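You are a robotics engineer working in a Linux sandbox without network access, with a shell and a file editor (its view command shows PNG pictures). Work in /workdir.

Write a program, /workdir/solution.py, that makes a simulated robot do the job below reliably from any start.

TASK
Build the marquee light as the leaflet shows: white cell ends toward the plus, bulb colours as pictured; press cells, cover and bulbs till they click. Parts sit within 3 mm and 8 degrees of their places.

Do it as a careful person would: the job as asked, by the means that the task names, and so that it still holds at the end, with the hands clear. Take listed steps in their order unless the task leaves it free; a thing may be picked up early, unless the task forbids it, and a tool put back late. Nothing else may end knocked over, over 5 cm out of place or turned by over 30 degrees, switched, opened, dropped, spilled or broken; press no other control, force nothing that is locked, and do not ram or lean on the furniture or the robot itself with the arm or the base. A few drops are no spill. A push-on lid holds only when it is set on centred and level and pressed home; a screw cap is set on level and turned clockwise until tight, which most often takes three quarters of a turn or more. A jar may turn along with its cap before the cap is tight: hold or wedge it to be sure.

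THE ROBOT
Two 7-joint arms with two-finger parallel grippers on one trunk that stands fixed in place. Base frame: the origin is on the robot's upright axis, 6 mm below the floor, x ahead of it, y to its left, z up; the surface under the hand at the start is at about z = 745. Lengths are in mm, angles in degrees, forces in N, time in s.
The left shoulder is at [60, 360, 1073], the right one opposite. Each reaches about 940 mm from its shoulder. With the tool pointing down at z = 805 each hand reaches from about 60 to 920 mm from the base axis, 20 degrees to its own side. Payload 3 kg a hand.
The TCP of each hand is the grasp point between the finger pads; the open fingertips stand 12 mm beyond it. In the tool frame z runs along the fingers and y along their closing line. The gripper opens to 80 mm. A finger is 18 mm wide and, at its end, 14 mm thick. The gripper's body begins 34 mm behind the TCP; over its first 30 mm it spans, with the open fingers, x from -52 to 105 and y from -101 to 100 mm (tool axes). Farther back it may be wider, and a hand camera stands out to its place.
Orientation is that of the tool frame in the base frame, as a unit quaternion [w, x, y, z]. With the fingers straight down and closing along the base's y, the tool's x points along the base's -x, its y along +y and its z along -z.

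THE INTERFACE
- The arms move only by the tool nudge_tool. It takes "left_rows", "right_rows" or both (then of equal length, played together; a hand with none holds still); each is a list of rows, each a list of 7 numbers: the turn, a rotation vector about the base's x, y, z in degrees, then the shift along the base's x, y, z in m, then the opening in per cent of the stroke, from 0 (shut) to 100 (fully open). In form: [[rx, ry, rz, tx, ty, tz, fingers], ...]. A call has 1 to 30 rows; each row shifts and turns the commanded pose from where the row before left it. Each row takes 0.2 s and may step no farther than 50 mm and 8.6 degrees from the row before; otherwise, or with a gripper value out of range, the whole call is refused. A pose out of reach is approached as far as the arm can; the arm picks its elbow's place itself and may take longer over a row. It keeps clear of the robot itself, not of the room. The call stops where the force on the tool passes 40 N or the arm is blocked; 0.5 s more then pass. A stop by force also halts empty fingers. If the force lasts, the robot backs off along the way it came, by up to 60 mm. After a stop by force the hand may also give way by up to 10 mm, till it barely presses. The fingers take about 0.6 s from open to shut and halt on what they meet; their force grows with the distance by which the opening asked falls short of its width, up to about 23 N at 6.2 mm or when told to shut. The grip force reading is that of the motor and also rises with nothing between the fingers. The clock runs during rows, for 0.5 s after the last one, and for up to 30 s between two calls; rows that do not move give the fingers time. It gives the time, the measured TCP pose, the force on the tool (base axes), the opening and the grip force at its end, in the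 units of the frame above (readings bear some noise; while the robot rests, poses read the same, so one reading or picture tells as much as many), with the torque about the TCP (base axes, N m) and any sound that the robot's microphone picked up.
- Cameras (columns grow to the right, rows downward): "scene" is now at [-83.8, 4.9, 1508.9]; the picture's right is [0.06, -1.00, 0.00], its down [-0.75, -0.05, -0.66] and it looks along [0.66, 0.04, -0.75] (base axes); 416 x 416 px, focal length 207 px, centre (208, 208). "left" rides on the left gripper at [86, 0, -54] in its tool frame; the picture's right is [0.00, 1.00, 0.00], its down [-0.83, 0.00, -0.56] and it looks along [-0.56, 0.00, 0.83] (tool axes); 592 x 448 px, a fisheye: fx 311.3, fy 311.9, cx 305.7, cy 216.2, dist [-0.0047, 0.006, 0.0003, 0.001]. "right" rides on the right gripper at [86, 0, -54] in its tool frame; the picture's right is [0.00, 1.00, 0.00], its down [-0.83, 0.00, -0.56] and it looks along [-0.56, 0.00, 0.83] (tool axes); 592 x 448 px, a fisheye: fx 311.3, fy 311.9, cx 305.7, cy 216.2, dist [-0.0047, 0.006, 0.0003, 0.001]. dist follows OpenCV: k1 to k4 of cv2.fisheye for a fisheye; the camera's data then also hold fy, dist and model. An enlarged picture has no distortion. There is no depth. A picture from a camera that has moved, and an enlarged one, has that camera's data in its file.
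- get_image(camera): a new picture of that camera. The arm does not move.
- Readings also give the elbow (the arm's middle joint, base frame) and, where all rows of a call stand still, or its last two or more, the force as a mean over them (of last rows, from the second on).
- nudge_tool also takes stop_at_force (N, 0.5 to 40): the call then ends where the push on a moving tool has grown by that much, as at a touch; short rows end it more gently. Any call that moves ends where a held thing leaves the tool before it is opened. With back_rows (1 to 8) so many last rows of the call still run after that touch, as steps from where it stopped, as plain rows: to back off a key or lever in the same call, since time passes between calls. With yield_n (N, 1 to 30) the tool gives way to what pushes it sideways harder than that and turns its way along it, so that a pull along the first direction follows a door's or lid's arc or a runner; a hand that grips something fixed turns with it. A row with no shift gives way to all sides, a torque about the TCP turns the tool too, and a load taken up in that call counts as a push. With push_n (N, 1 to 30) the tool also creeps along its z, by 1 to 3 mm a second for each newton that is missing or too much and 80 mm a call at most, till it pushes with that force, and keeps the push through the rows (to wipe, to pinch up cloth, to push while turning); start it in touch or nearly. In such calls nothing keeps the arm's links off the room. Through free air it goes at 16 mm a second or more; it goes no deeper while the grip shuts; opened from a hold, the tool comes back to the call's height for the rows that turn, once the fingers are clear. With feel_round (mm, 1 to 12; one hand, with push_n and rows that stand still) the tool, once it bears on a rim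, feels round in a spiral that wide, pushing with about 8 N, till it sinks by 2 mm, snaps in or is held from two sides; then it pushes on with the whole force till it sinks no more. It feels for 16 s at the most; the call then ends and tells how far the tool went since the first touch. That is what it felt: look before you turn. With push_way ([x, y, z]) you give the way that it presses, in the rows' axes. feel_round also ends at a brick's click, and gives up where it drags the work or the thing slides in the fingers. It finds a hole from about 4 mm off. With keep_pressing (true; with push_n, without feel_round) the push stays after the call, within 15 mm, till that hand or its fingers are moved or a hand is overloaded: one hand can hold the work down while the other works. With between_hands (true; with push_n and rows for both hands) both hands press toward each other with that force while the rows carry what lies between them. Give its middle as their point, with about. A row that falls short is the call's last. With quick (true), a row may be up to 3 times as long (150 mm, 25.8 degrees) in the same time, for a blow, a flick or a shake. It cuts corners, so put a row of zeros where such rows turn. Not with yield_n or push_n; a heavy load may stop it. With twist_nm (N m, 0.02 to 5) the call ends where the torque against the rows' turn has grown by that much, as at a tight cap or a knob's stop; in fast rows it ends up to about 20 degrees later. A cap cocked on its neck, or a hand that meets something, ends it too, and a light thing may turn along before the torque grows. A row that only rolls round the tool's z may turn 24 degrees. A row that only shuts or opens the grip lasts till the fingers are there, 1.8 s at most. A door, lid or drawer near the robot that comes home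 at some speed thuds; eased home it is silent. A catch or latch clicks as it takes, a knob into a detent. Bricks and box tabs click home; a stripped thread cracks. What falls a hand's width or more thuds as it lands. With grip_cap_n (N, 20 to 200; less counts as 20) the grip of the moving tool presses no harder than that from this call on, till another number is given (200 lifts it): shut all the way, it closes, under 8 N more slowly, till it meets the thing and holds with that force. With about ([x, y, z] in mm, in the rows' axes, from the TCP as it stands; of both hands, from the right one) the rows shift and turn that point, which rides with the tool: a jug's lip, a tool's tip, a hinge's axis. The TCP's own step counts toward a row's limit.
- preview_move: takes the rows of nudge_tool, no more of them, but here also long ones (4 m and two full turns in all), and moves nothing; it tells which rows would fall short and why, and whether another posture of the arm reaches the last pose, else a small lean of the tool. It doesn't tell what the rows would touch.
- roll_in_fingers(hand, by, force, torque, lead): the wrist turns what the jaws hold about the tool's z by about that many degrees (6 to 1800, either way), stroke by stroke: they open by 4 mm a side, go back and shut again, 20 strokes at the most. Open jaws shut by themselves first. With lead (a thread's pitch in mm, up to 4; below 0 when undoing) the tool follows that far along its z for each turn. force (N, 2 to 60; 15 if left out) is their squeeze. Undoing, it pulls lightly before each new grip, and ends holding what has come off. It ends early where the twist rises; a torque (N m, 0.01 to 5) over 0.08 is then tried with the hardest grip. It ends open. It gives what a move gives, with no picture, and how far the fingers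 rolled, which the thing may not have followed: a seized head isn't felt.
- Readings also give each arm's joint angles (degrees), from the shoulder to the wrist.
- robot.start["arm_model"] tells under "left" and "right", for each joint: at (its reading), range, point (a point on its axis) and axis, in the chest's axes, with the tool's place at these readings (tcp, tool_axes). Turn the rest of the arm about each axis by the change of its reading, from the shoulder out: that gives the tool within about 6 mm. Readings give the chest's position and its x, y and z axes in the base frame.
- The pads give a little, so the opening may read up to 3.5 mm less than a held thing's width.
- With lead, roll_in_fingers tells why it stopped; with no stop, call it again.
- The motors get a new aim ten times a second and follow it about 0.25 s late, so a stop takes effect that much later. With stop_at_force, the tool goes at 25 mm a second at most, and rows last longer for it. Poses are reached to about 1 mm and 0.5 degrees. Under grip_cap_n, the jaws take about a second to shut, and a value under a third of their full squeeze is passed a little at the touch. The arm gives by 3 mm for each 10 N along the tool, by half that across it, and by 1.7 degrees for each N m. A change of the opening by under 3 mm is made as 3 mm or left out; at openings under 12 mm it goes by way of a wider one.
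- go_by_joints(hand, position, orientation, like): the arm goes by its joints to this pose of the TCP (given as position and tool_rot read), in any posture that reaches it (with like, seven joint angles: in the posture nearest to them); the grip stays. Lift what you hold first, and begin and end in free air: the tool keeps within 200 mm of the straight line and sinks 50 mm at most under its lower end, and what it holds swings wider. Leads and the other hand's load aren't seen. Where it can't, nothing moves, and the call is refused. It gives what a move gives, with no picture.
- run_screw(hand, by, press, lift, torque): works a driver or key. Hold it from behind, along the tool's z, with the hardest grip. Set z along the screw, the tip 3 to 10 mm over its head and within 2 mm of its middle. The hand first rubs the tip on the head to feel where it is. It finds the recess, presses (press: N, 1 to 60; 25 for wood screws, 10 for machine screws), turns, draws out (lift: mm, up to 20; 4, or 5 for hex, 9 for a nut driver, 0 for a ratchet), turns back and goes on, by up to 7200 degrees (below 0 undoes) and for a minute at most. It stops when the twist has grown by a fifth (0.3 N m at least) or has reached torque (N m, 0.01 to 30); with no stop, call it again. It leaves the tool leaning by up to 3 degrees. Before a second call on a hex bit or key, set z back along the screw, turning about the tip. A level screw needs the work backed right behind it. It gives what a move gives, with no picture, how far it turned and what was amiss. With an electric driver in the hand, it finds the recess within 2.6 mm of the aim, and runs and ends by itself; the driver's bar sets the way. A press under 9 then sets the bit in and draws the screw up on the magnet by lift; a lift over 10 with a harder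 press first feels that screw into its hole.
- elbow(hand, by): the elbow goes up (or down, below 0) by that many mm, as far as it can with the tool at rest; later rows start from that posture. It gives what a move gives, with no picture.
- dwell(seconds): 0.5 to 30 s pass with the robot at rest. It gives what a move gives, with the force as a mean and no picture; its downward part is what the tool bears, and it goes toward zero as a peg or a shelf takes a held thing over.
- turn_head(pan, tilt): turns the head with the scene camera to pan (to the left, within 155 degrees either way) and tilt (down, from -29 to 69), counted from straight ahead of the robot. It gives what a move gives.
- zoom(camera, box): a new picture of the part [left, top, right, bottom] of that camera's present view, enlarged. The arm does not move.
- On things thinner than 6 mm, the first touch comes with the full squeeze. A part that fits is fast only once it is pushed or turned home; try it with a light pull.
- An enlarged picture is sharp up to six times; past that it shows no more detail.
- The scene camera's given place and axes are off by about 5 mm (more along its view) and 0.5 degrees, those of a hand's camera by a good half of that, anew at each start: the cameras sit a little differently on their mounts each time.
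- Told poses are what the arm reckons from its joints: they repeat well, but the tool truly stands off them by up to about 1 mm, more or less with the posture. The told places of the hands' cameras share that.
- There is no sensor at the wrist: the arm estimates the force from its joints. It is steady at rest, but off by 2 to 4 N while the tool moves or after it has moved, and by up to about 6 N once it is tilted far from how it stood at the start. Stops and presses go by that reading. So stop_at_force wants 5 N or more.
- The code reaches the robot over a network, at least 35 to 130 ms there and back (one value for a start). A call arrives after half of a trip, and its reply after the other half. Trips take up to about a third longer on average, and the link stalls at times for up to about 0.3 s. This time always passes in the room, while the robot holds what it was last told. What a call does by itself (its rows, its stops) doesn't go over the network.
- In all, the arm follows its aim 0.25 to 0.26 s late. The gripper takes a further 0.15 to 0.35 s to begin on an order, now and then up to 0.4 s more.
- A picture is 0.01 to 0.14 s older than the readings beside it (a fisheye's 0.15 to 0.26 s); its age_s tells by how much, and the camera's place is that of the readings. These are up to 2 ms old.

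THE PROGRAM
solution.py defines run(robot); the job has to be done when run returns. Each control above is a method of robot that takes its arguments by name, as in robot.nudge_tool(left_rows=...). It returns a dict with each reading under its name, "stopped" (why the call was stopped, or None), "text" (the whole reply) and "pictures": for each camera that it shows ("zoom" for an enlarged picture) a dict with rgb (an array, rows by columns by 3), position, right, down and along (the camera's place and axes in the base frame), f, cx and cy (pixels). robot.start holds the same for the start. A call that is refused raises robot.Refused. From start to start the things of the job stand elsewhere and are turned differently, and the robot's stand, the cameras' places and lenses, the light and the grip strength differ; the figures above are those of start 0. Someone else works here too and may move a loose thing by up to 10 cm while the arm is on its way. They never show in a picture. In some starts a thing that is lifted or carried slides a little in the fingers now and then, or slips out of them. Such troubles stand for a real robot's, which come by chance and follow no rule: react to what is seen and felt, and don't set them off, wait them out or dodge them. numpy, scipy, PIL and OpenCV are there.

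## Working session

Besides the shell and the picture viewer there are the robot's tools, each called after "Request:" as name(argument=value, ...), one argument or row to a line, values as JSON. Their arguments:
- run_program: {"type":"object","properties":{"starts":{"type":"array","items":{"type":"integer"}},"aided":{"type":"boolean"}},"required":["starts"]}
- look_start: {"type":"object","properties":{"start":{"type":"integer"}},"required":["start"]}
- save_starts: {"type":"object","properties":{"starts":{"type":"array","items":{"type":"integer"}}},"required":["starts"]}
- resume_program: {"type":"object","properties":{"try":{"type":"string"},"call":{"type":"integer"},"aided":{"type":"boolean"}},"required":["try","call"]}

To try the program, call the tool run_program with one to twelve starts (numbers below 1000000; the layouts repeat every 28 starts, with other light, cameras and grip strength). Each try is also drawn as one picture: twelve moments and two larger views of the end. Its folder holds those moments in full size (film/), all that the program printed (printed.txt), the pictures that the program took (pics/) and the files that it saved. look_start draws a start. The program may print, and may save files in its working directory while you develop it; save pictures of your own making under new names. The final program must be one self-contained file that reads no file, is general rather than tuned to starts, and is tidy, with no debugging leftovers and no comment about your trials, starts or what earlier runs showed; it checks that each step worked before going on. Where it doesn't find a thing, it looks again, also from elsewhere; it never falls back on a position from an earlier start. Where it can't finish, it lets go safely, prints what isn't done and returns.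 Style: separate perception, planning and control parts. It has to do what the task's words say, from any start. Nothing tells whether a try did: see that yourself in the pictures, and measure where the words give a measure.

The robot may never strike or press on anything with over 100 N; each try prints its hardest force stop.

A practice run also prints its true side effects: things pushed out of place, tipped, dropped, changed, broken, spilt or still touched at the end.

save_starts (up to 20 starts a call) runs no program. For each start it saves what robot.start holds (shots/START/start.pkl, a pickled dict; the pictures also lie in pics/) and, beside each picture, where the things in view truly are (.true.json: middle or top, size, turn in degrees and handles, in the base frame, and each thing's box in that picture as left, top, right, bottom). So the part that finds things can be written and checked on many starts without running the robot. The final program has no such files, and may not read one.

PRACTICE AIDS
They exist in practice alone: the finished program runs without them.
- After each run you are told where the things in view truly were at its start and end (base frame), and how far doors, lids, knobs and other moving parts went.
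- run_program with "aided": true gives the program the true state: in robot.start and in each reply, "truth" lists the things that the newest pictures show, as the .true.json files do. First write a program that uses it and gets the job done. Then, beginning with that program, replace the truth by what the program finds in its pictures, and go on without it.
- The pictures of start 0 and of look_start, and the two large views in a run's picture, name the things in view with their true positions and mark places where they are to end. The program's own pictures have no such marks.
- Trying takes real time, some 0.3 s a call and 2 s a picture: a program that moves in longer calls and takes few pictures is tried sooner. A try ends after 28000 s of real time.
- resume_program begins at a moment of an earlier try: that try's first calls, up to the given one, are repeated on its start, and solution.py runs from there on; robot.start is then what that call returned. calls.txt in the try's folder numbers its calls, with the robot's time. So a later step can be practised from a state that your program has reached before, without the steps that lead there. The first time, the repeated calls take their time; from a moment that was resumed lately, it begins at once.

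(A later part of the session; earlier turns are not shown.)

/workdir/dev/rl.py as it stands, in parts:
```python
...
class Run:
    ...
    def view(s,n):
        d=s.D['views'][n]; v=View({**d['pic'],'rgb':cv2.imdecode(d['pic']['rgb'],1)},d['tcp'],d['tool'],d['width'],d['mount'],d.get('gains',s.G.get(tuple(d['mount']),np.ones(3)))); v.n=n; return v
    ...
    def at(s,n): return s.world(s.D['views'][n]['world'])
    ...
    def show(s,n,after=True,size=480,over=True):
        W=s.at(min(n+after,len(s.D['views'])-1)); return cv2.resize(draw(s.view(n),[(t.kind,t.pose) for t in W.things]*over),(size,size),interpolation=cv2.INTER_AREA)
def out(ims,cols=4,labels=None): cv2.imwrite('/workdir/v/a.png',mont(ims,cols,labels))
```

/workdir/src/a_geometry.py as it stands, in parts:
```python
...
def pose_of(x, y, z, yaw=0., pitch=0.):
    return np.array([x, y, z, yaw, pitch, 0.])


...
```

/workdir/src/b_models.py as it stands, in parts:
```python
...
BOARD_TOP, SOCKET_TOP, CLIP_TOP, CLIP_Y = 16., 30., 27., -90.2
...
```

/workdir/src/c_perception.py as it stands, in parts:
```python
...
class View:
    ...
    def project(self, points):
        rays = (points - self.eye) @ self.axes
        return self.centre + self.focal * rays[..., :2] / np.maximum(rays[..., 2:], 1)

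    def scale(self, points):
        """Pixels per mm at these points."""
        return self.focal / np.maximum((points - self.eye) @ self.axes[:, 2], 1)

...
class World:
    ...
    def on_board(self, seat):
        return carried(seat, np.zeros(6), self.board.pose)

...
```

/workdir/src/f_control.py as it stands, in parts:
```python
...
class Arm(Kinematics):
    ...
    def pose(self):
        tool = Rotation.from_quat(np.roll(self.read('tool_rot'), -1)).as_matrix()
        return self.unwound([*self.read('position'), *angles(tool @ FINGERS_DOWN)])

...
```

Request:
run_program(
  starts=[109,53,112,118,119,120,121,122,123,124,125,126],
  aided=false,
)

```text
start 109: the program ran to its end; ended at 1427 s after 896 calls; force stops 0; side effects: none; picture: runs/033_start109/film.png
truly, at the start (base frame, mm): marquee board middle [554.0, -86.0, 747.0], turned -3.0 degrees; gold numeral one middle [704.0, 251.0, 738.0], turned 21.0 degrees; gold numeral five middle [822.0, 45.0, 738.0], turned -7.0 degrees; pink globe bulb middle [781.0, -431.0, 742.0], turned -171.0 degrees; yellow globe bulb middle [503.0, -389.0, 742.0], turned 53.0 degrees; teal globe bulb middle [399.0, -421.0, 742.0], turned -114.0 degrees; pink globe bulb middle [824.0, -207.0, 742.0], turned 65.0 degrees; yellow globe bulb middle [644.0, -587.0, 742.0], turned 89.0 degrees; teal globe bulb middle [453.0, -546.0, 742.0], turned 22.0 degrees; pink globe bulb middle [704.0, -530.0, 742.0], turned 153.0 degrees; yellow globe bulb middle [567.0, -545.0, 742.0], turned -109.0 degrees; teal globe bulb middle [799.0, -292.0, 742.0], turned 153.0 degrees; pink globe bulb middle [790.0, -139.0, 742.0], turned -16.0 degrees; yellow globe bulb middle [543.0, -445.0, 742.0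], turned -87.0 degrees; teal globe bulb middle [462.0, -454.0, 742.0], turned -71.0 degrees; light cell middle [430.0, -366.0, 740.0], turned -20.0 degrees
truly, at the end (base frame, mm): marquee board middle [553.0, -87.0, 747.0], turned -3.0 degrees; gold numeral one middle [471.0, -62.0, 754.0], turned -2.0 degrees; gold numeral five middle [603.0, -67.0, 754.0], turned -3.0 degrees; pink globe bulb middle [479.0, -128.0, 768.0], turned 45.0 degrees; yellow globe bulb middle [483.0, -41.0, 768.0], turned -129.0 degrees; teal globe bulb middle [608.0, -3.0, 768.0], turned -13.0 degrees; pink globe bulb middle [485.0, 2.0, 768.0], turned 9.0 degrees; yellow globe bulb middle [610.0, -130.0, 768.0], turned 7.0 degrees; teal globe bulb middle [565.0, -121.0, 768.0], turned -44.0 degrees; pink globe bulb middle [638.0, -93.0, 768.0], turned -75.0 degrees; yellow globe bulb middle [569.0, -54.0, 768.0], turned 9.0 degrees; teal globe bulb middle [481.0, -85.0, 768.0], turned -140.0 degrees; pink globe bulb middle [571.0, -2.0, 768.0], turned 106.0 degrees; yellow globe bulb middle [645.0, -5.0, 768.0], turned 148.0 degrees; teal globe bulb middle [617.0, -53.0, 768.0], turned 147.0 degrees; light cell middle [520.0, -176.0, 756.0], turned -3.0 degrees

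start 53: the program ran to its end; ended at 1321 s after 830 calls; force stops 0; side effects: none; picture: runs/033_start53/film.png
truly, at the start (base frame, mm): marquee board middle [554.0, -86.0, 761.0], turned -3.0 degrees; gold numeral one middle [704.0, 251.0, 752.0], turned 21.0 degrees; gold numeral five middle [822.0, 45.0, 752.0], turned -7.0 degrees; pink globe bulb middle [781.0, -431.0, 756.0], turned -171.0 degrees; yellow globe bulb middle [503.0, -389.0, 756.0], turned 53.0 degrees; teal globe bulb middle [399.0, -421.0, 756.0], turned -114.0 degrees; yellow globe bulb middle [644.0, -587.0, 756.0], turned 89.0 degrees; teal globe bulb middle [453.0, -546.0, 756.0], turned 22.0 degrees; pink globe bulb middle [704.0, -530.0, 756.0], turned 153.0 degrees; yellow globe bulb middle [567.0, -545.0, 756.0], turned -109.0 degrees; teal globe bulb middle [799.0, -292.0, 756.0], turned 153.0 degrees; pink globe bulb middle [790.0, -139.0, 756.0], turned -16.0 degrees; yellow globe bulb middle [543.0, -445.0, 756.0], turned -87.0 degrees; teal globe bulb middle [462.0, -454.0, 756.0], turned -71.0 degrees; light cell middle [430.0, -366.0, 753.0], turned -20.0 degrees; light cell middle [433.0, -292.0, 753.0], turned -17.0 degrees
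truly, at the end (base frame, mm): marquee board middle [553.0, -87.0, 761.0], turned -2.0 degrees; gold numeral one middle [470.0, -62.0, 768.0], turned -2.0 degrees; gold numeral five middle [602.0, -67.0, 768.0], turned -2.0 degrees; pink globe bulb middle [570.0, -1.0, 782.0], turned -14.0 degrees; yellow globe bulb middle [483.0, -41.0, 782.0], turned -129.0 degrees; teal globe bulb middle [607.0, -3.0, 782.0], turned -15.0 degrees; pink globe bulb middle [479.0, -128.0, 782.0], turned 22.0 degrees; yellow globe bulb middle [611.0, -129.0, 782.0], turned 8.0 degrees; teal globe bulb middle [565.0, -120.0, 782.0], turned -39.0 degrees; pink globe bulb middle [638.0, -93.0, 782.0], turned -75.0 degrees; yellow globe bulb middle [569.0, -53.0, 782.0], turned 9.0 degrees; teal globe bulb middle [481.0, -85.0, 782.0], turned -117.0 degrees; pink globe bulb middle [484.0, 2.0, 782.0], turned -4.0 degrees; yellow globe bulb middle [644.0, -4.0, 782.0], turned 147.0 degrees; teal globe bulb middle [616.0, -52.0, 782.0], turned 147.0 degrees; light cell middle [520.0, -175.0, 769.0], turned -3.0 degrees

start 112: the program ran to its end; ended at 1595 s after 1008 calls; force stops 0; side effects: none; picture: runs/033_start112/film.png
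truly, at the start (base frame, mm): marquee board middle [729.0, 98.0, 752.0], turned -6.0 degrees; gold numeral one middle [646.0, 433.0, 743.0], turned -164.0 degrees; gold numeral five middle [779.0, 313.0, 743.0], turned -12.0 degrees; pink globe bulb middle [840.0, -155.0, 747.0], turned -166.0 degrees; yellow globe bulb middle [787.0, -144.0, 747.0], turned 126.0 degrees; teal globe bulb middle [641.0, -310.0, 747.0], turned 11.0 degrees; pink globe bulb middle [689.0, -349.0, 747.0], turned -104.0 degrees; yellow globe bulb middle [805.0, -220.0, 747.0], turned -22.0 degrees; teal globe bulb middle [539.0, -322.0, 747.0], turned -71.0 degrees; pink globe bulb middle [563.0, -61.0, 747.0], turned -98.0 degrees; yellow globe bulb middle [814.0, -331.0, 747.0], turned 125.0 degrees; teal globe bulb middle [563.0, 127.0, 747.0], turned -22.0 degrees; pink globe bulb middle [465.0, -314.0, 747.0], turned -64.0 degrees; yellow globe bulb middle [524.0, 76.0, 747.0], turned -81.0 degrees; teal globe bulb middle [540.0, -253.0, 747.0], turned -10.0 degrees; light cell middle [423.0, -13.0, 745.0], turned 70.0 degrees
truly, at the end (base frame, mm): marquee board middle [725.0, 98.0, 752.0], turned -6.0 degrees; gold numeral one middle [644.0, 127.0, 759.0], turned -6.0 degrees; gold numeral five middle [776.0, 115.0, 759.0], turned -6.0 degrees; pink globe bulb middle [747.0, 182.0, 773.0], turned 102.0 degrees; yellow globe bulb middle [780.0, 52.0, 773.0], turned -141.0 degrees; teal globe bulb middle [791.0, 129.0, 773.0], turned 120.0 degrees; pink globe bulb middle [809.0, 87.0, 773.0], turned -137.0 degrees; yellow globe bulb middle [743.0, 131.0, 773.0], turned -179.0 degrees; teal globe bulb middle [735.0, 64.0, 773.0], turned 174.0 degrees; pink globe bulb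 middle [662.0, 191.0, 773.0], turned -179.0 degrees; yellow globe bulb middle [821.0, 175.0, 773.0], turned 103.0 degrees; teal globe bulb middle [653.0, 104.0, 773.0], turned -130.0 degrees; pink globe bulb middle [649.0, 62.0, 773.0], turned 54.0 degrees; yellow globe bulb middle [658.0, 148.0, 773.0], turned -77.0 degrees; teal globe bulb middle [784.0, 179.0, 773.0], turned 163.0 degrees; light cell middle [745.0, 6.0, 761.0], turned -5.0 degrees

start 118: the program ran to its end; ended at 1354 s after 861 calls; force stops 0; side effects: none; picture: runs/033_start118/film.png
truly, at the start (base frame, mm): marquee board middle [591.0, 363.0, 753.0], turned -77.0 degrees; gold numeral one middle [449.0, 816.0, 744.0], turned -142.0 degrees; gold numeral five middle [583.0, 621.0, 744.0], turned -94.0 degrees; pink globe bulb middle [800.0, 208.0, 747.0], turned 129.0 degrees; yellow globe bulb middle [760.0, 370.0, 747.0], turned -4.0 degrees; teal globe bulb middle [773.0, -34.0, 747.0], turned 22.0 degrees; pink globe bulb middle [494.0, -51.0, 747.0], turned -132.0 degrees; yellow globe bulb middle [578.0, -93.0, 747.0], turned -115.0 degrees; teal globe bulb middle [702.0, 225.0, 747.0], turned 61.0 degrees; pink globe bulb middle [433.0, 208.0, 747.0], turned -155.0 degrees; yellow globe bulb middle [463.0, 142.0, 747.0], turned -32.0 degrees; teal globe bulb middle [801.0, 314.0, 747.0], turned 87.0 degrees; pink globe bulb middle [638.0, -111.0, 747.0], turned -130.0 degrees; yellow globe bulb middle [741.0, -113.0, 747.0], turned 82.0 degrees; teal globe bulb middle [827.0, 56.0, 747.0], turned -127.0 degrees; light cell middle [397.0, 429.0, 745.0], turned -89.0 degrees
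truly, at the end (base frame, mm): marquee board middle [590.0, 363.0, 753.0], turned -78.0 degrees; gold numeral one middle [592.0, 448.0, 760.0], turned -77.0 degrees; gold numeral five middle [621.0, 319.0, 760.0], turned -78.0 degrees; pink globe bulb middle [658.0, 451.0, 773.0], turned -42.0 degrees; yellow globe bulb middle [616.0, 442.0, 773.0], turned -11.0 degrees; teal globe bulb middle [560.0, 343.0, 773.0], turned 37.0 degrees; pink globe bulb middle [677.0, 367.0, 773.0], turned 30.0 degrees; yellow globe bulb middle [693.0, 295.0, 773.0], turned -17.0 degrees; teal globe bulb middle [573.0, 433.0, 773.0], turned -17.0 degrees; pink globe bulb middle [531.0, 423.0, 773.0], turned 36.0 degrees; yellow globe bulb middle [563.0, 296.0, 773.0], turned -149.0 degrees; teal globe bulb middle [685.0, 331.0, 773.0], turned 67.0 degrees; pink globe bulb middle [605.0, 279.0, 773.0], turned -16.0 degrees; yellow globe bulb middle [626.0, 355.0, 773.0], turned 34.0 degrees; teal globe bulb middle [639.0, 310.0, 773.0], turned 109.0 degrees; light cell middle [496.0, 372.0, 761.0], turned -78.0 degrees

start 119: the program ran to its end; ended at 1617 s after 1013 calls; force stops 0; side effects: none; picture: runs/033_start119/film.png
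truly, at the start (base frame, mm): marquee board middle [778.0, 139.0, 750.0], turned 175.0 degrees; gold numeral one middle [665.0, 499.0, 741.0], turned -36.0 degrees; gold numeral five middle [881.0, 373.0, 741.0], turned -5.0 degrees; pink globe bulb middle [769.0, -301.0, 745.0], turned 116.0 degrees; yellow globe bulb middle [691.0, -327.0, 745.0], turned -59.0 degrees; teal globe bulb middle [782.0, -175.0, 757.0], turned -96.0 degrees; pink globe bulb middle [504.0, -157.0, 744.0], turned 73.0 degrees; yellow globe bulb middle [887.0, -202.0, 745.0], turned -107.0 degrees; teal globe bulb middle [896.0, -122.0, 744.0], turned 97.0 degrees; pink globe bulb middle [582.0, 99.0, 744.0], turned 177.0 degrees; yellow globe bulb middle [511.0, -254.0, 745.0], turned 78.0 degrees; teal globe bulb middle [642.0, -301.0, 745.0], turned -82.0 degrees; pink globe bulb middle [522.0, -107.0, 744.0], turned -14.0 degrees; yellow globe bulb middle [701.0, -5.0, 745.0], turned -24.0 degrees; teal globe bulb middle [557.0, -175.0, 745.0], turned -8.0 degrees; light cell middle [590.0, 5.0, 742.0], turned 50.0 degrees
truly, at the end (base frame, mm): marquee board middle [736.0, 146.0, 750.0], turned 179.0 degrees; gold numeral one middle [819.0, 123.0, 757.0], turned 179.0 degrees; gold numeral five middle [687.0, 126.0, 757.0], turned 178.0 degrees; pink globe bulb middle [652.0, 151.0, 771.0], turned 173.0 degrees; yellow globe bulb middle [678.0, 188.0, 771.0], turned -171.0 degrees; teal globe bulb middle [683.0, 61.0, 771.0], turned 87.0 degrees; pink globe bulb middle [810.0, 188.0, 771.0], turned -133.0 degrees; yellow globe bulb middle [646.0, 62.0, 771.0], turned 167.0 degrees; teal globe bulb middle [808.0, 145.0, 771.0], turned 89.0 degrees; pink globe bulb middle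 [806.0, 58.0, 771.0], turned -169.0 degrees; yellow globe bulb middle [721.0, 112.0, 771.0], turned -169.0 degrees; teal globe bulb middle [724.0, 179.0, 771.0], turned -141.0 degrees; pink globe bulb middle [720.0, 60.0, 771.0], turned -170.0 degrees; yellow globe bulb middle [807.0, 101.0, 771.0], turned 119.0 degrees; teal globe bulb middle [673.0, 111.0, 771.0], turned 137.0 degrees; light cell middle [768.0, 235.0, 758.0], turned 178.0 degrees

start 120: the program ran to its end; ended at 1323 s after 862 calls; force stops 0; side effects: none; picture: runs/033_start120/film.png
truly, at the start (base frame, mm): marquee board middle [666.0, 202.0, 753.0], turned 11.0 degrees; gold numeral one middle [613.0, 651.0, 744.0], turned 75.0 degrees; gold numeral five middle [495.0, 407.0, 744.0], turned 87.0 degrees; pink globe bulb middle [593.0, -282.0, 748.0], turned -53.0 degrees; yellow globe bulb middle [606.0, 10.0, 760.0], turned -86.0 degrees; teal globe bulb middle [608.0, -189.0, 748.0], turned 50.0 degrees; pink globe bulb middle [412.0, 7.0, 748.0], turned 142.0 degrees; yellow globe bulb middle [460.0, -148.0, 748.0], turned 56.0 degrees; teal globe bulb middle [883.0, -188.0, 748.0], turned -136.0 degrees; pink globe bulb middle [609.0, -37.0, 760.0], turned -86.0 degrees; yellow globe bulb middle [825.0, -26.0, 748.0], turned -148.0 degrees; teal globe bulb middle [425.0, -54.0, 748.0], turned 68.0 degrees; pink globe bulb middle [800.0, -84.0, 748.0], turned -38.0 degrees; yellow globe bulb middle [730.0, -215.0, 748.0], turned -85.0 degrees; teal globe bulb middle [441.0, 51.0, 748.0], turned -5.0 degrees; light cell middle [495.0, 50.0, 745.0], turned -79.0 degrees
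truly, at the end (base frame, mm): marquee board middle [663.0, 201.0, 753.0], turned 11.0 degrees; gold numeral one middle [577.0, 206.0, 760.0], turned 11.0 degrees; gold numeral five middle [707.0, 231.0, 760.0], turned 11.0 degrees; pink globe bulb middle [747.0, 214.0, 774.0], turned 75.0 degrees; yellow globe bulb middle [584.0, 230.0, 774.0], turned -34.0 degrees; teal globe bulb middle [682.0, 171.0, 774.0], turned -128.0 degrees; pink globe bulb middle [661.0, 288.0, 774.0], turned 25.0 degrees; yellow globe bulb middle [672.0, 237.0, 774.0], turned 22.0 degrees; teal globe bulb middle [717.0, 249.0, 774.0], turned 160.0 degrees; pink globe bulb middle [576.0, 272.0, 774.0], turned -118.0 degrees; yellow globe bulb middle [734.0, 302.0, 774.0], turned 23.0 degrees; teal globe bulb middle [697.0, 295.0, 774.0], turned 20.0 degrees; pink globe bulb middle [601.0, 144.0, 774.0], turned 150.0 degrees; yellow globe bulb middle [729.0, 172.0, 774.0], turned -120.0 degrees; teal globe bulb middle [593.0, 187.0, 774.0], turned -103.0 degrees; light cell middle [708.0, 118.0, 762.0], turned 11.0 degrees

start 121: the program ran to its end; ended at 1476 s after 956 calls; force stops 0; side effects: none; picture: runs/033_start121/film.png
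truly, at the start (base frame, mm): marquee board middle [668.0, 156.0, 746.0], turned -91.0 degrees; gold numeral one middle [539.0, 445.0, 737.0], turned -39.0 degrees; gold numeral five middle [726.0, 397.0, 737.0], turned 86.0 degrees; pink globe bulb middle [803.0, -322.0, 741.0], turned 178.0 degrees; yellow globe bulb middle [463.0, 134.0, 741.0], turned -114.0 degrees; teal globe bulb middle [687.0, -13.0, 741.0], turned -47.0 degrees; pink globe bulb middle [822.0, -86.0, 741.0], turned 56.0 degrees; yellow globe bulb middle [505.0, -224.0, 741.0], turned 1.0 degrees; teal globe bulb middle [831.0, 161.0, 741.0], turned 132.0 degrees; pink globe bulb middle [859.0, 81.0, 741.0], turned 73.0 degrees; yellow globe bulb middle [705.0, -337.0, 741.0], turned -35.0 degrees; teal globe bulb middle [493.0, -149.0, 741.0], turned -120.0 degrees; pink globe bulb middle [857.0, 1.0, 741.0], turned -60.0 degrees; yellow globe bulb middle [791.0, -248.0, 741.0], turned 16.0 degrees; teal globe bulb middle [844.0, -162.0, 741.0], turned -44.0 degrees; light cell middle [561.0, -2.0, 738.0], turned -24.0 degrees
truly, at the end (base frame, mm): marquee board middle [665.0, 155.0, 746.0], turned -91.0 degrees; gold numeral one middle [688.0, 237.0, 753.0], turned -91.0 degrees; gold numeral five middle [686.0, 105.0, 753.0], turned -91.0 degrees; pink globe bulb middle [751.0, 139.0, 767.0], turned 51.0 degrees; yellow globe bulb middle [624.0, 96.0, 767.0], turned -173.0 degrees; teal globe bulb middle [666.0, 227.0, 767.0], turned -14.0 degrees; pink globe bulb middle [661.0, 70.0, 767.0], turned -179.0 degrees; yellow globe bulb middle [710.0, 226.0, 767.0], turned 25.0 degrees; teal globe bulb middle [750.0, 102.0, 767.0], turned 51.0 degrees; pink globe bulb middle [753.0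, 225.0, 767.0], turned 42.0 degrees; yellow globe bulb middle [699.0, 139.0, 767.0], turned -174.0 degrees; teal globe bulb middle [701.0, 92.0, 767.0], turned -142.0 degrees; pink globe bulb middle [623.0, 228.0, 767.0], turned -13.0 degrees; yellow globe bulb middle [749.0, 65.0, 767.0], turned -162.0 degrees; teal globe bulb middle [632.0, 142.0, 767.0], turned -90.0 degrees; light cell middle [576.0, 186.0, 754.0], turned -91.0 degrees

start 122: the program ran to its end; ended at 1425 s after 912 calls; force stops 0; side effects: none; picture: runs/033_start122/film.png
truly, at the start (base frame, mm): marquee board middle [660.0, -3.0, 753.0], turned -104.0 degrees; gold numeral one middle [710.0, 387.0, 744.0], turned 57.0 degrees; gold numeral five middle [789.0, 192.0, 744.0], turned 82.0 degrees; pink globe bulb middle [540.0, -154.0, 747.0], turned 125.0 degrees; yellow globe bulb middle [586.0, -454.0, 747.0], turned -105.0 degrees; teal globe bulb middle [805.0, -267.0, 747.0], turned -154.0 degrees; pink globe bulb middle [495.0, -297.0, 747.0], turned 91.0 degrees; yellow globe bulb middle [430.0, -286.0, 747.0], turned -102.0 degrees; teal globe bulb middle [644.0, -475.0, 747.0], turned -104.0 degrees; pink globe bulb middle [819.0, -37.0, 747.0], turned 137.0 degrees; yellow globe bulb middle [898.0, -337.0, 747.0], turned 35.0 degrees; teal globe bulb middle [799.0, -437.0, 747.0], turned 133.0 degrees; pink globe bulb middle [455.0, -145.0, 747.0], turned 17.0 degrees; yellow globe bulb middle [845.0, -165.0, 747.0], turned 162.0 degrees; teal globe bulb middle [462.0, -393.0, 747.0], turned 17.0 degrees; light cell middle [499.0, 3.0, 745.0], turned -68.0 degrees
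truly, at the end (base frame, mm): marquee board middle [655.0, -3.0, 753.0], turned -104.0 degrees; gold numeral one middle [695.0, 72.0, 760.0], turned -104.0 degrees; gold numeral five middle [663.0, -55.0, 760.0], turned -105.0 degrees; pink globe bulb middle [630.0, 78.0, 774.0], turned -70.0 degrees; yellow globe bulb middle [601.0, -51.0, 774.0], turned -74.0 degrees; teal globe bulb middle [672.0, 67.0, 774.0], turned 118.0 degrees; pink globe bulb middle [631.0, -85.0, 774.0], turned 178.0 degrees; yellow globe bulb middle [716.0, -110.0, 774.0], turned -116.0 degrees; teal globe bulb middle [619.0, -8.0, 774.0], turned -101.0 degrees; pink globe bulb middle [756.0, 45.0, 774.0], turned -171.0 degrees; yellow globe bulb middle [684.0, -26.0, 774.0], turned 140.0 degrees; teal globe bulb middle [675.0, -72.0, 774.0], turned -171.0 degrees; pink globe bulb middle [734.0, -38.0, 774.0], turned 93.0 degrees; yellow globe bulb middle [714.0, 56.0, 774.0], turned 160.0 degrees; teal globe bulb middle [725.0, -74.0, 774.0], turned -93.0 degrees; light cell middle [575.0, 48.0, 761.0], turned -105.0 degrees

start 123: the program ran to its end; ended at 1737 s after 1067 calls; force stops 0; side effects: none; picture: runs/033_start123/film.png
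truly, at the start (base frame, mm): marquee board middle [649.0, 127.0, 757.0], turned -92.0 degrees; gold numeral one middle [590.0, 587.0, 748.0], turned 142.0 degrees; gold numeral five middle [733.0, 378.0, 748.0], turned 76.0 degrees; pink globe bulb middle [853.0, -28.0, 751.0], turned -161.0 degrees; yellow globe bulb middle [745.0, -356.0, 751.0], turned 65.0 degrees; teal globe bulb middle [592.0, -59.0, 751.0], turned -154.0 degrees; pink globe bulb middle [670.0, -396.0, 751.0], turned -129.0 degrees; yellow globe bulb middle [845.0, 72.0, 751.0], turned -90.0 degrees; teal globe bulb middle [481.0, -116.0, 751.0], turned -28.0 degrees; pink globe bulb middle [802.0, -64.0, 751.0], turned -31.0 degrees; yellow globe bulb middle [695.0, -58.0, 751.0], turned 13.0 degrees; teal globe bulb middle [657.0, -331.0, 751.0], turned 139.0 degrees; pink globe bulb middle [535.0, -219.0, 751.0], turned 167.0 degrees; yellow globe bulb middle [490.0, -4.0, 751.0], turned -47.0 degrees; teal globe bulb middle [845.0, 136.0, 751.0], turned -46.0 degrees; light cell middle [519.0, -118.0, 749.0], turned 81.0 degrees
truly, at the end (base frame, mm): marquee board middle [685.0, 96.0, 757.0], turned -88.0 degrees; gold numeral one middle [703.0, 180.0, 764.0], turned -88.0 degrees; gold numeral five middle [709.0, 48.0, 764.0], turned -88.0 degrees; pink globe bulb middle [768.0, 172.0, 778.0], turned 57.0 degrees; yellow globe bulb middle [647.0, 35.0, 778.0], turned -77.0 degrees; teal globe bulb middle [725.0, 35.0, 778.0], turned 175.0 degrees; pink globe bulb middle [772.0, 86.0, 778.0], turned -169.0 degrees; yellow globe bulb middle [725.0, 170.0, 778.0], turned 27.0 degrees; teal globe bulb middle [653.0, 81.0, 778.0], turned -100.0 degrees; pink globe bulb middle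 [638.0, 166.0, 778.0], turned 170.0 degrees; yellow globe bulb middle [775.0, 12.0, 778.0], turned 176.0 degrees; teal globe bulb middle [773.0, 49.0, 778.0], turned -118.0 degrees; pink globe bulb middle [686.0, 11.0, 778.0], turned -76.0 degrees; yellow globe bulb middle [720.0, 82.0, 778.0], turned 163.0 degrees; teal globe bulb middle [681.0, 168.0, 778.0], turned -177.0 degrees; light cell middle [596.0, 63.0, 765.0], turned -87.0 degrees

start 124: the program ran to its end; ended at 1570 s after 1015 calls; force stops 0; side effects: none; picture: runs/033_start124/film.png
truly, at the start (base frame, mm): marquee board middle [649.0, 108.0, 757.0], turned -91.0 degrees; gold numeral one middle [593.0, 413.0, 748.0], turned -168.0 degrees; gold numeral five middle [757.0, 346.0, 748.0], turned 162.0 degrees; pink globe bulb middle [500.0, -187.0, 752.0], turned 1.0 degrees; yellow globe bulb middle [611.0, -41.0, 752.0], turned 74.0 degrees; teal globe bulb middle [794.0, 15.0, 752.0], turned 115.0 degrees; pink globe bulb middle [472.0, -275.0, 752.0], turned 122.0 degrees; yellow globe bulb middle [931.0, -250.0, 752.0], turned -8.0 degrees; teal globe bulb middle [713.0, -48.0, 752.0], turned -155.0 degrees; pink globe bulb middle [486.0, -29.0, 752.0], turned -63.0 degrees; yellow globe bulb middle [814.0, 108.0, 752.0], turned -39.0 degrees; teal globe bulb middle [808.0, -68.0, 752.0], turned 55.0 degrees; pink globe bulb middle [846.0, -211.0, 752.0], turned -157.0 degrees; yellow globe bulb middle [818.0, -151.0, 752.0], turned -41.0 degrees; teal globe bulb middle [446.0, -125.0, 752.0], turned 52.0 degrees; light cell middle [573.0, -261.0, 749.0], turned 180.0 degrees
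truly, at the end (base frame, mm): marquee board middle [648.0, 106.0, 757.0], turned -91.0 degrees; gold numeral one middle [671.0, 189.0, 764.0], turned -91.0 degrees; gold numeral five middle [667.0, 57.0, 764.0], turned -91.0 degrees; pink globe bulb middle [735.0, 176.0, 778.0], turned 55.0 degrees; yellow globe bulb middle [732.0, 16.0, 778.0], turned -82.0 degrees; teal globe bulb middle [733.0, 53.0, 778.0], turned 54.0 degrees; pink globe bulb middle [733.0, 90.0, 778.0], turned -109.0 degrees; yellow globe bulb middle [606.0, 47.0, 778.0], turned -84.0 degrees; teal globe bulb middle [648.0, 178.0, 778.0], turned -18.0 degrees; pink globe bulb middle [643.0, 21.0, 778.0], turned -171.0 degrees; yellow globe bulb middle [692.0, 177.0, 778.0], turned -37.0 degrees; teal globe bulb middle [614.0, 93.0, 778.0], turned 176.0 degrees; pink globe bulb middle [605.0, 179.0, 778.0], turned -20.0 degrees; yellow globe bulb middle [681.0, 90.0, 778.0], turned -89.0 degrees; teal globe bulb middle [683.0, 43.0, 778.0], turned 47.0 degrees; light cell middle [558.0, 137.0, 765.0], turned -91.0 degrees

start 125: the program ran to its end; ended at 1658 s after 1056 calls; force stops 0; side effects: none; picture: runs/033_start125/film.png
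truly, at the start (base frame, mm): marquee board middle [654.0, 250.0, 751.0], turned -81.0 degrees; gold numeral one middle [673.0, 674.0, 742.0], turned -44.0 degrees; gold numeral five middle [503.0, 501.0, 742.0], turned 22.0 degrees; pink globe bulb middle [797.0, -181.0, 745.0], turned -103.0 degrees; yellow globe bulb middle [708.0, -262.0, 745.0], turned -112.0 degrees; teal globe bulb middle [649.0, -32.0, 745.0], turned 115.0 degrees; pink globe bulb middle [477.0, 134.0, 745.0], turned -125.0 degrees; yellow globe bulb middle [523.0, -164.0, 745.0], turned 82.0 degrees; teal globe bulb middle [659.0, 99.0, 745.0], turned 140.0 degrees; pink globe bulb middle [513.0, -59.0, 745.0], turned -82.0 degrees; yellow globe bulb middle [470.0, 86.0, 745.0], turned 115.0 degrees; teal globe bulb middle [597.0, -192.0, 745.0], turned 76.0 degrees; pink globe bulb middle [879.0, -39.0, 745.0], turned -28.0 degrees; yellow globe bulb middle [776.0, 105.0, 745.0], turned 156.0 degrees; teal globe bulb middle [828.0, 190.0, 745.0], turned 56.0 degrees; light cell middle [870.0, 69.0, 743.0], turned -73.0 degrees
truly, at the end (base frame, mm): marquee board middle [653.0, 250.0, 751.0], turned -81.0 degrees; gold numeral one middle [660.0, 336.0, 758.0], turned -81.0 degrees; gold numeral five middle [681.0, 205.0, 758.0], turned -82.0 degrees; pink globe bulb middle [740.0, 249.0, 771.0], turned 33.0 degrees; yellow globe bulb middle [622.0, 186.0, 771.0], turned 163.0 degrees; teal globe bulb middle [698.0, 194.0, 771.0], turned 42.0 degrees; pink globe bulb middle [663.0, 166.0, 771.0], turned -173.0 degrees; yellow globe bulb middle [689.0, 241.0, 771.0], turned -10.0 degrees; teal globe bulb middle [641.0, 322.0, 771.0], turned -3.0 degrees; pink globe bulb middle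 [598.0, 315.0, 771.0], turned -124.0 degrees; yellow globe bulb middle [751.0, 176.0, 771.0], turned 73.0 degrees; teal globe bulb middle [622.0, 232.0, 771.0], turned 179.0 degrees; pink globe bulb middle [727.0, 334.0, 771.0], turned 39.0 degrees; yellow globe bulb middle [685.0, 328.0, 771.0], turned -4.0 degrees; teal globe bulb middle [745.0, 213.0, 771.0], turned 86.0 degrees; light cell middle [559.0, 266.0, 759.0], turned -81.0 degrees

start 126: the program ran to its end; ended at 1521 s after 958 calls; force stops 0; side effects: none; picture: runs/033_start126/film.png
truly, at the start (base frame, mm): marquee board middle [430.0, 271.0, 753.0], turned 83.0 degrees; gold numeral one middle [536.0, 744.0, 744.0], turned 34.0 degrees; gold numeral five middle [525.0, 510.0, 744.0], turned -70.0 degrees; pink globe bulb middle [335.0, 77.0, 747.0], turned 59.0 degrees; yellow globe bulb middle [499.0, 87.0, 747.0], turned -138.0 degrees; teal globe bulb middle [728.0, -43.0, 747.0], turned -160.0 degrees; pink globe bulb middle [578.0, -207.0, 747.0], turned 149.0 degrees; yellow globe bulb middle [408.0, -220.0, 747.0], turned -82.0 degrees; teal globe bulb middle [343.0, -177.0, 747.0], turned 0.0 degrees; pink globe bulb middle [538.0, -161.0, 747.0], turned -64.0 degrees; yellow globe bulb middle [666.0, -17.0, 747.0], turned -82.0 degrees; teal globe bulb middle [706.0, -87.0, 747.0], turned -10.0 degrees; pink globe bulb middle [722.0, 102.0, 747.0], turned 31.0 degrees; yellow globe bulb middle [672.0, -184.0, 747.0], turned 142.0 degrees; teal globe bulb middle [284.0, 87.0, 747.0], turned -80.0 degrees; light cell middle [381.0, -34.0, 745.0], turned 174.0 degrees
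truly, at the end (base frame, mm): marquee board middle [430.0, 271.0, 753.0], turned 83.0 degrees; gold numeral one middle [398.0, 191.0, 760.0], turned 83.0 degrees; gold numeral five middle [415.0, 322.0, 760.0], turned 83.0 degrees; pink globe bulb middle [464.0, 194.0, 773.0], turned 129.0 degrees; yellow globe bulb middle [477.0, 325.0, 773.0], turned 83.0 degrees; teal globe bulb middle [464.0, 280.0, 773.0], turned 71.0 degrees; pink globe bulb middle [346.0, 295.0, 773.0], turned -170.0 degrees; yellow globe bulb middle [355.0, 369.0, 773.0], turned -146.0 degrees; teal globe bulb middle [401.0, 337.0, 773.0], turned 40.0 degrees; pink globe bulb middle [335.0, 210.0, 773.0], turned 176.0 degrees; yellow globe bulb middle [378.0, 205.0, 773.0], turned 164.0 degrees; teal globe bulb middle [351.0, 332.0, 773.0], turned -121.0 degrees; pink globe bulb middle [443.0, 355.0, 773.0], turned 85.0 degrees; yellow globe bulb middle [398.0, 290.0, 773.0], turned 159.0 degrees; teal globe bulb middle [422.0, 199.0, 773.0], turned -164.0 degrees; light cell middle [515.0, 231.0, 761.0], turned 83.0 degrees
```

```bash
cd /workdir && for d in runs/033_*; do echo "== $d"; grep -E "Trying|All parts|Not |Stopping|Traceback|SHIFT|PRESS_HOME" $d/log.txt | cut -c1-110; echo "snaps $(grep -c -E '! [0-9.]+ .*(snap|click)' $d/log.txt) pops $(grep -c -E '! [0-9.]+ .*pop' $d/log.txt) misses $(grep -c 'probe .*False' $d/log.txt)"; done
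```

```text
== runs/033_start109
Trying again: stopped in row 12 (right hand): the arm was blocked (forearm on something outside); the commande
    PRESS_HOME True
    PRESS_HOME True
All parts are in their places.
snaps 15 pops 0 misses 1
== runs/033_start112
Trying again: stopped in row 5 (left hand): the held thing left the tool; the commanded pose is now the measur
Trying again: stopped in row 6 (left hand): the held thing left the tool; the commanded pose is now the measur
Trying again: the numeral five slipped out
    PRESS_HOME True
    PRESS_HOME True
All parts are in their places.
snaps 15 pops 0 misses 0
== runs/033_start118
All parts are in their places.
snaps 15 pops 0 misses 5
== runs/033_start119
SHIFT board left [777.5 138.5 734.8 175.0 0.0 -0.0] [738.1 145.4 734.8 175.0 0.0 -0.0] 2.8
    PRESS_HOME True
    PRESS_HOME True
    PRESS_HOME True
    PRESS_HOME True
All parts are in their places.
snaps 15 pops 0 misses 0
== runs/033_start120
    PRESS_HOME True
    PRESS_HOME True
All parts are in their places.
snaps 15 pops 0 misses 0
== runs/033_start121
Trying again: the numeral one has shifted in the fingers
    PRESS_HOME True
    PRESS_HOME True
    PRESS_HOME True
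All parts are in their places.
snaps 15 pops 0 misses 1
== runs/033_start122
Trying again: the fingers missed the cell
    PRESS_HOME True
    PRESS_HOME True
All parts are in their places.
snaps 15 pops 0 misses 2
== runs/033_start123
Trying again: the board is no longer where it was
Trying again: stopped in row 5 (left hand): the held thing left the tool; the commanded pose is now the measur
Trying again: the numeral one slipped out
    PRESS_HOME True
    PRESS_HOME True
All parts are in their places.
snaps 15 pops 0 misses 1
== runs/033_start124
Trying again: the cell is not where it was
    PRESS_HOME False
    PRESS_HOME False
    PRESS_HOME True
    PRESS_HOME True
All parts are in their places.
Not sure: a cover is in its place, but no click was heard
snaps 14 pops 0 misses 3
== runs/033_start125
Trying again: stopped in row 5 (left hand): the held thing left the tool; the commanded pose is now the measur
Trying again: stopped in row 4 (right hand): the held thing left the tool; the commanded pose is now the measu
Trying again: stopped in row 5 (left hand): the held thing left the tool; the commanded pose is now the measur
    PRESS_HOME True
    PRESS_HOME True
    PRESS_HOME True
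    PRESS_HOME True
All parts are in their places.
snaps 15 pops 0 misses 0
== runs/033_start126
Trying again: stopped in row 6 (left hand): the held thing left the tool; the commanded pose is now the measur
Trying again: the numeral one slipped out
    PRESS_HOME True
    PRESS_HOME True
All parts are in their places.
snaps 15 pops 0 misses 2
== runs/033_start53
All parts are in their places.
snaps 15 pops 0 misses 2
```

```bash
cd /workdir && grep -n -B12 -A6 "forearm" runs/033_start109/log.txt | grep -v -E "insert err|press err|check " | cut -c1-220; grep -l -E "blocked" runs/0*/log.txt runs/0*/printed.txt; echo; awk '/^PLAN .* cover/{p=1} /^PLAN .* numeral five/{exit} p' runs/033_start124/log.txt | cut -c1-170
```

```text
87-    probe [483.6 -58.3] True
92-    board v48 [-0.4 0.3 -0.1 0.1] 0.91 z731.7
95-PLAN 6 418.1 pink bulb [784.1 -137.5 742.5 343.8 16.0 -0.0] right c=0.0 r=755 [0.0 0.0 0.0 180.0 50.0 2.5 1.0] -> [490.6 2.4 777.9 177.3 -24.0 -0.0] [-72.0 86.0]
96-    hover v51 [-0.4 0.1 0.0 -0.3 0.0 -0.0] 1.00
97:    ! 432.8 None  the arm was blocked (forearm on something ou [783.6 -133.4 756.3] [0.9 1.0 -1.2] 37.0
98:Trying again: stopped in row 12 (right hand): the arm was blocked (forearm on something outside); the commanded pose is now the measured one
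99-    board v52 [-0.4 -0.5 -0.4 -0.1] 0.90 z731.3
102-PLAN 7 447.5 pink bulb [821.2 -212.7 742.5 64.9 16.0 0.0] right c=8.0 r=775 [0.0 0.0 0.0 335.0 -24.0 2.5 0.0] -> [566.7 130.7 748.2 35.0 -24.0 0.0] table
103-    hover v54 [0.3 0.3 0.1 1.5 -0.0 -0.0] 1.00
104-PLAN 8 481.4 pink bulb [565.4 131.5 742.5 55.1 16.0 -0.0] left c=0.0 r=554 [0.0 0.0 0.0 180.0 50.0 2.5 1.0] -> [490.4 2.1 777.5 177.2 -24.0 0.0] [-72.0 86.0]
runs/018_start54/log.txt
runs/025_start81/log.txt
runs/033_start109/log.txt

PLAN 3 246.2 cover [582.2 -351.2 741.9 173.6 -0.0 0.0] right c=1.9 r=523 [0.0 0.0 10.0 180.0 0.0 5.5 1.0] -> [558.3 108.4 774.4 89.4 -0.0 -0.0] [0.0 -90.2]
    hover v34 [0.3 0.2 0.4 0.1 0.0 0.0] 0.99
    board v35 [-0.1 -0.3 0.9 -0.2] 1.00 z742.2
    held v37 [-0.8 0.3 -0.2] [0.2 -0.0 -0.0] 0.99 w 28.4
    tool [558.5 107.7 775.2 88.9 -0.0 -0.0]
       insert err [0.9 0.3 1.9] z 11.4 F [-0.1 0.3 2.6] 28.4
       insert err [1.2 0.8 4.1] z 11.3 F [-1.1 -0.9 8.0] 28.4
       insert err [0.7 0.3 -0.0] z 14.0 F [0.9 -0.1 1.0] 28.4
    probe [558.5 107.7] False
       insert err [-0.2 0.7 1.5] z 11.0 F [0.5 0.0 4.9] 28.4
       insert err [-0.1 1.2 2.3] z 9.5 F [-0.7 0.7 6.9] 28.4
       insert err [-0.1 1.3 2.4] z 7.2 F [0.2 1.9 6.0] 28.6
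       insert err [0.1 1.6 3.1] z 5.6 F [-0.2 1.5 7.7] 28.6
       stir err [0.4 1.1 3.1] z 5.6 F [-1.1 -0.4 8.5] 28.4
    probe [558.6 108.8] True
       press err [0.5 0.4 1.7] z 5.3 F [1.5 -1.2 5.2] 28.4
       press err [0.9 0.8 3.5] z 5.3 F [0.1 -2.7 8.6] 28.4
       press err [1.2 1.2 5.0] z 5.3 F [-0.9 -1.5 12.8] 28.4
       press err [1.7 1.6 6.5] z 5.3 F [-0.7 -2.2 13.5] 28.4
       press err [2.1 2.0 8.0] z 5.3 F [1.1 0.0 15.8] 28.4
       press err [2.5 2.5 9.5] z 5.3 F [0.2 -1.2 17.9] 28.4
       press err [2.9 2.9 10.9] z 5.2 F [1.7 0.6 20.8] 28.4
       press err [3.4 3.3 12.5] z 5.2 F [-0.2 -1.0 23.5] 28.4
       press err [0.5 0.6 1.5] z 5.2 F [0.0 -0.2 5.1] 28.4
    board v38 [0.0 0.2 -0.9 0.3] 0.92 z741.3
    check v38 cover 0.73 [1.0 0.3 0.2 1.5 0.0 0.0] True
    ! 323.1 None  the force on the tool changed by as much as  [557.8 107.8 796.5] [0.2 -0.8 1.6] 0.0
       press err [0.5 0.1 1.6] z 20.9 F [1.6 -0.8 5.1] 0.0
       press err [1.0 0.2 3.1] z 20.5 F [0.6 -2.2 7.7] 0.0
       press err [1.4 -0.0 4.8] z 20.3 F [-0.9 -1.4 12.2] 0.0
       press err [1.8 -0.2 6.4] z 20.2 F [0.5 -1.1 14.1] 0.0
       press err [2.3 -0.5 7.9] z 20.1 F [-1.0 -0.1 18.2] 0.0
       press err [2.6 -0.7 9.5] z 20.1 F [-1.7 -1.8 20.4] 0.0
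       press err [3.0 -0.9 11.0] z 20.1 F [-0.6 -1.3 23.8] 0.0
       press err [3.5 -1.1 12.4] z 20.0 F [-1.6 -0.7 26.6] 0.0
       press err [3.9 -1.3 14.0] z 20.0 F [0.2 -0.2 30.0] 0.0
       press err [4.3 -1.5 15.5] z 20.0 F [-1.1 0.3 32.7] 0.0
       press err [0.5 0.4 2.0] z 20.5 F [-1.3 0.1 6.7] 0.0
    PRESS_HOME False
    board v39 [0.0 1.0 -0.0 0.0] 0.91 z741.3
    check v39 cover 0.74 [0.8 0.2 0.2 1.3 0.0 0.0] True
    ! 351.0 None  the force on the tool changed by as much as  [558.5 108.9 796.4] [-1.2 -1.4 4.5] 0.0
       press err [0.6 0.0 1.7] z 20.9 F [-1.2 -1.6 4.8] 0.0
       press err [1.0 -0.1 3.1] z 20.5 F [-0.3 -1.8 8.9] 0.0
       press err [1.4 -0.3 4.8] z 20.3 F [-1.6 -1.1 13.0] 0.0
       press err [1.9 -0.5 6.5] z 20.3 F [-0.1 -0.8 14.9] 0.0
       press err [2.3 -0.7 7.9] z 20.2 F [-1.5 0.2 19.0] 0.0
       press err [2.7 -0.9 9.4] z 20.1 F [-2.2 -1.5 21.0] 0.0
       press err [3.1 -1.1 11.0] z 20.1 F [-1.3 -0.8 24.7] 0.0
       press err [3.6 -1.3 12.4] z 20.0 F [-2.4 -0.2 27.2] 0.0
       press err [4.0 -1.5 14.0] z 20.0 F [-1.2 0.5 30.9] 0.0
       press err [4.3 -1.7 15.5] z 20.0 F [-1.5 -1.2 32.9] 0.0
       press err [0.5 0.2 2.0] z 20.5 F [-2.8 0.4 7.2] 0.0
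    PRESS_HOME False
    board v40 [0.1 -0.7 0.1 -0.0] 0.92 z741.3
    check v40 cover 0.74 [1.1 0.5 0.2 1.3 0.0 0.0] True
```

```bash
cd /workdir && awk '/^PLAN .* cover/{exit} /^PLAN/{p=1} p' runs/033_start124/log.txt | cut -c1-170; grep -h blocked runs/018_start54/log.txt runs/025_start81/log.txt | cut -c1-150; cd dev; python - <<'E'
from rl import *
R=Run('033_start124')
ims=[]
for n in (32,38,40):
    v=R.view(n); W=R.at(n); print(n,R.D['views'][n]['by'])
    c=v.project(W.on_board(pose_of(0,CLIP_Y,BOARD_TOP+10))[:3]); s=int(170*v.scale(W.board.pose[:3]))
    ims.append(cv2.resize(cv2.getRectSubPix(np.ascontiguousarray(v.rgb[...,::-1]),(s,s),tuple(c.tolist())),(520,520),interpolation=cv2.INTER_CUBIC))
ims+=[R.show(n,size=520,over=False) for n in (35,36,37)]
out(ims,3)
E
```

```text
PLAN 0 96.3 cell [466.3 74.9 748.9 22.3 -0.0 0.0] left c=3.4 r=496 [0.0 0.0 0.0 0.0 0.0 5.5 1.0] -> [558.6 138.1 771.5 -90.7 0.0 0.0] [-28.9 -90.2]
    hover v18 [0.0 0.0 0.0 0.0 0.0 0.0] 0.00
Trying again: the cell is not where it was
    board v19 [0.3 -0.3 -0.0 -0.0] 0.97 z741.3
PLAN 1 125.0 cell [572.2 -261.2 748.7 180.0 -0.0 -0.0] right c=3.4 r=522 [0.0 0.0 0.0 180.0 0.0 5.5 1.0] -> [558.9 137.8 771.5 89.3 -0.0 -0.0] [-28.9 -90.2]
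    hover v21 [1.4 0.1 0.1 0.0 -0.0 0.0] 0.83
    board v22 [-0.1 -0.2 1.1 -0.3] 0.80 z742.4
    held v24 [2.0 0.3 -1.4] [0.3 0.1 -0.2] 0.93 w 13.2
    tool [559.3 140.2 771.1 88.6 0.1 -0.2]
       insert err [-0.0 0.3 0.4] z 9.9 F [0.6 -0.9 0.8] 13.2
       insert err [0.1 0.4 0.1] z 8.3 F [-0.1 -0.2 1.1] 13.2
       insert err [-0.0 0.2 0.4] z 7.3 F [0.5 -1.6 1.3] 13.2
       insert err [0.3 0.0 1.1] z 6.6 F [-0.6 -2.3 2.7] 13.2
    probe [559.3 140.2] True
       press err [0.4 0.7 1.5] z 6.1 F [1.3 -1.3 2.9] 13.2
       press err [0.7 1.1 3.1] z 5.7 F [1.6 0.0 4.6] 13.2
       press err [1.1 1.7 3.6] z 4.3 F [0.8 0.5 6.1] 13.2
    ! 154.7 snap None [559.0 140.2 772.3] [2.2 2.8 3.6] 13.2
       press err [1.6 1.9 3.4] z 1.2 F [2.2 2.8 3.6] 13.2
       press err [0.0 0.6 0.9] z 0.6 F [-0.1 -1.0 1.9] 13.2
    board v25 [0.4 -0.2 -0.8 0.3] 0.97 z741.5
PLAN 2 187.2 cell [473.7 171.3 748.8 31.8 -0.0 0.0] left c=3.4 r=455 [0.0 0.0 0.0 0.0 0.0 5.5 1.0] -> [558.4 79.7 771.7 -90.7 0.0 0.0] [28.9 -90.2]
    hover v28 [0.4 0.3 0.1 0.0 -0.0 -0.0] 0.86
    board v29 [-0.4 1.0 0.0 0.1] 0.91 z741.5
    held v31 [0.8 -0.1 -0.0] [0.3 -0.2 0.0] 0.84 w 13.2
    tool [558.2 79.7 771.7 -91.0 0.2 -0.0]
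       insert err [0.0 -0.6 0.4] z 9.9 F [0.0 -0.8 0.5] 13.2
       insert err [-0.1 -0.7 0.6] z 8.8 F [0.0 -0.8 0.5] 13.2
       insert err [-0.1 -0.5 0.8] z 7.6 F [-0.1 -0.2 1.2] 13.2
       insert err [0.1 -0.2 1.2] z 6.7 F [-0.5 0.4 2.9] 13.2
    probe [558.2 79.7] True
       press err [0.4 -0.5 1.8] z 6.5 F [2.6 -0.4 2.5] 13.2
       press err [0.7 -0.7 3.0] z 6.0 F [1.7 0.5 6.1] 13.2
       press err [1.1 -1.0 3.9] z 4.9 F [1.7 0.6 7.5] 13.2
       press err [1.8 -1.2 4.5] z 2.9 F [4.0 -0.9 7.2] 13.2
    ! 221.2 snap None [557.9 79.6 771.9] [2.8 -0.3 10.1] 13.2
       press err [2.0 -1.3 5.3] z 0.2 F [2.8 -0.3 10.1] 13.2
       press err [0.2 -0.3 1.5] z 0.2 F [1.1 0.0 3.2] 13.0
    board v32 [-0.1 -1.0 -0.3 0.0] 0.97 z741.3
    ! 617.5 None  the arm was blocked; the commanded pose is n [882.7 37.8 748.8] [-0.7 2.6 0.7] 37.1
    ! 475.8 None  the arm was blocked (forearm on something ou [783.8 -133.1 772.2] [0.2 -1.2 -0.3] 20.5
32 ['locate_board', 'look_at']
38 ['locate_board', 'look_at']
40 ['locate_board', 'look_at']
```

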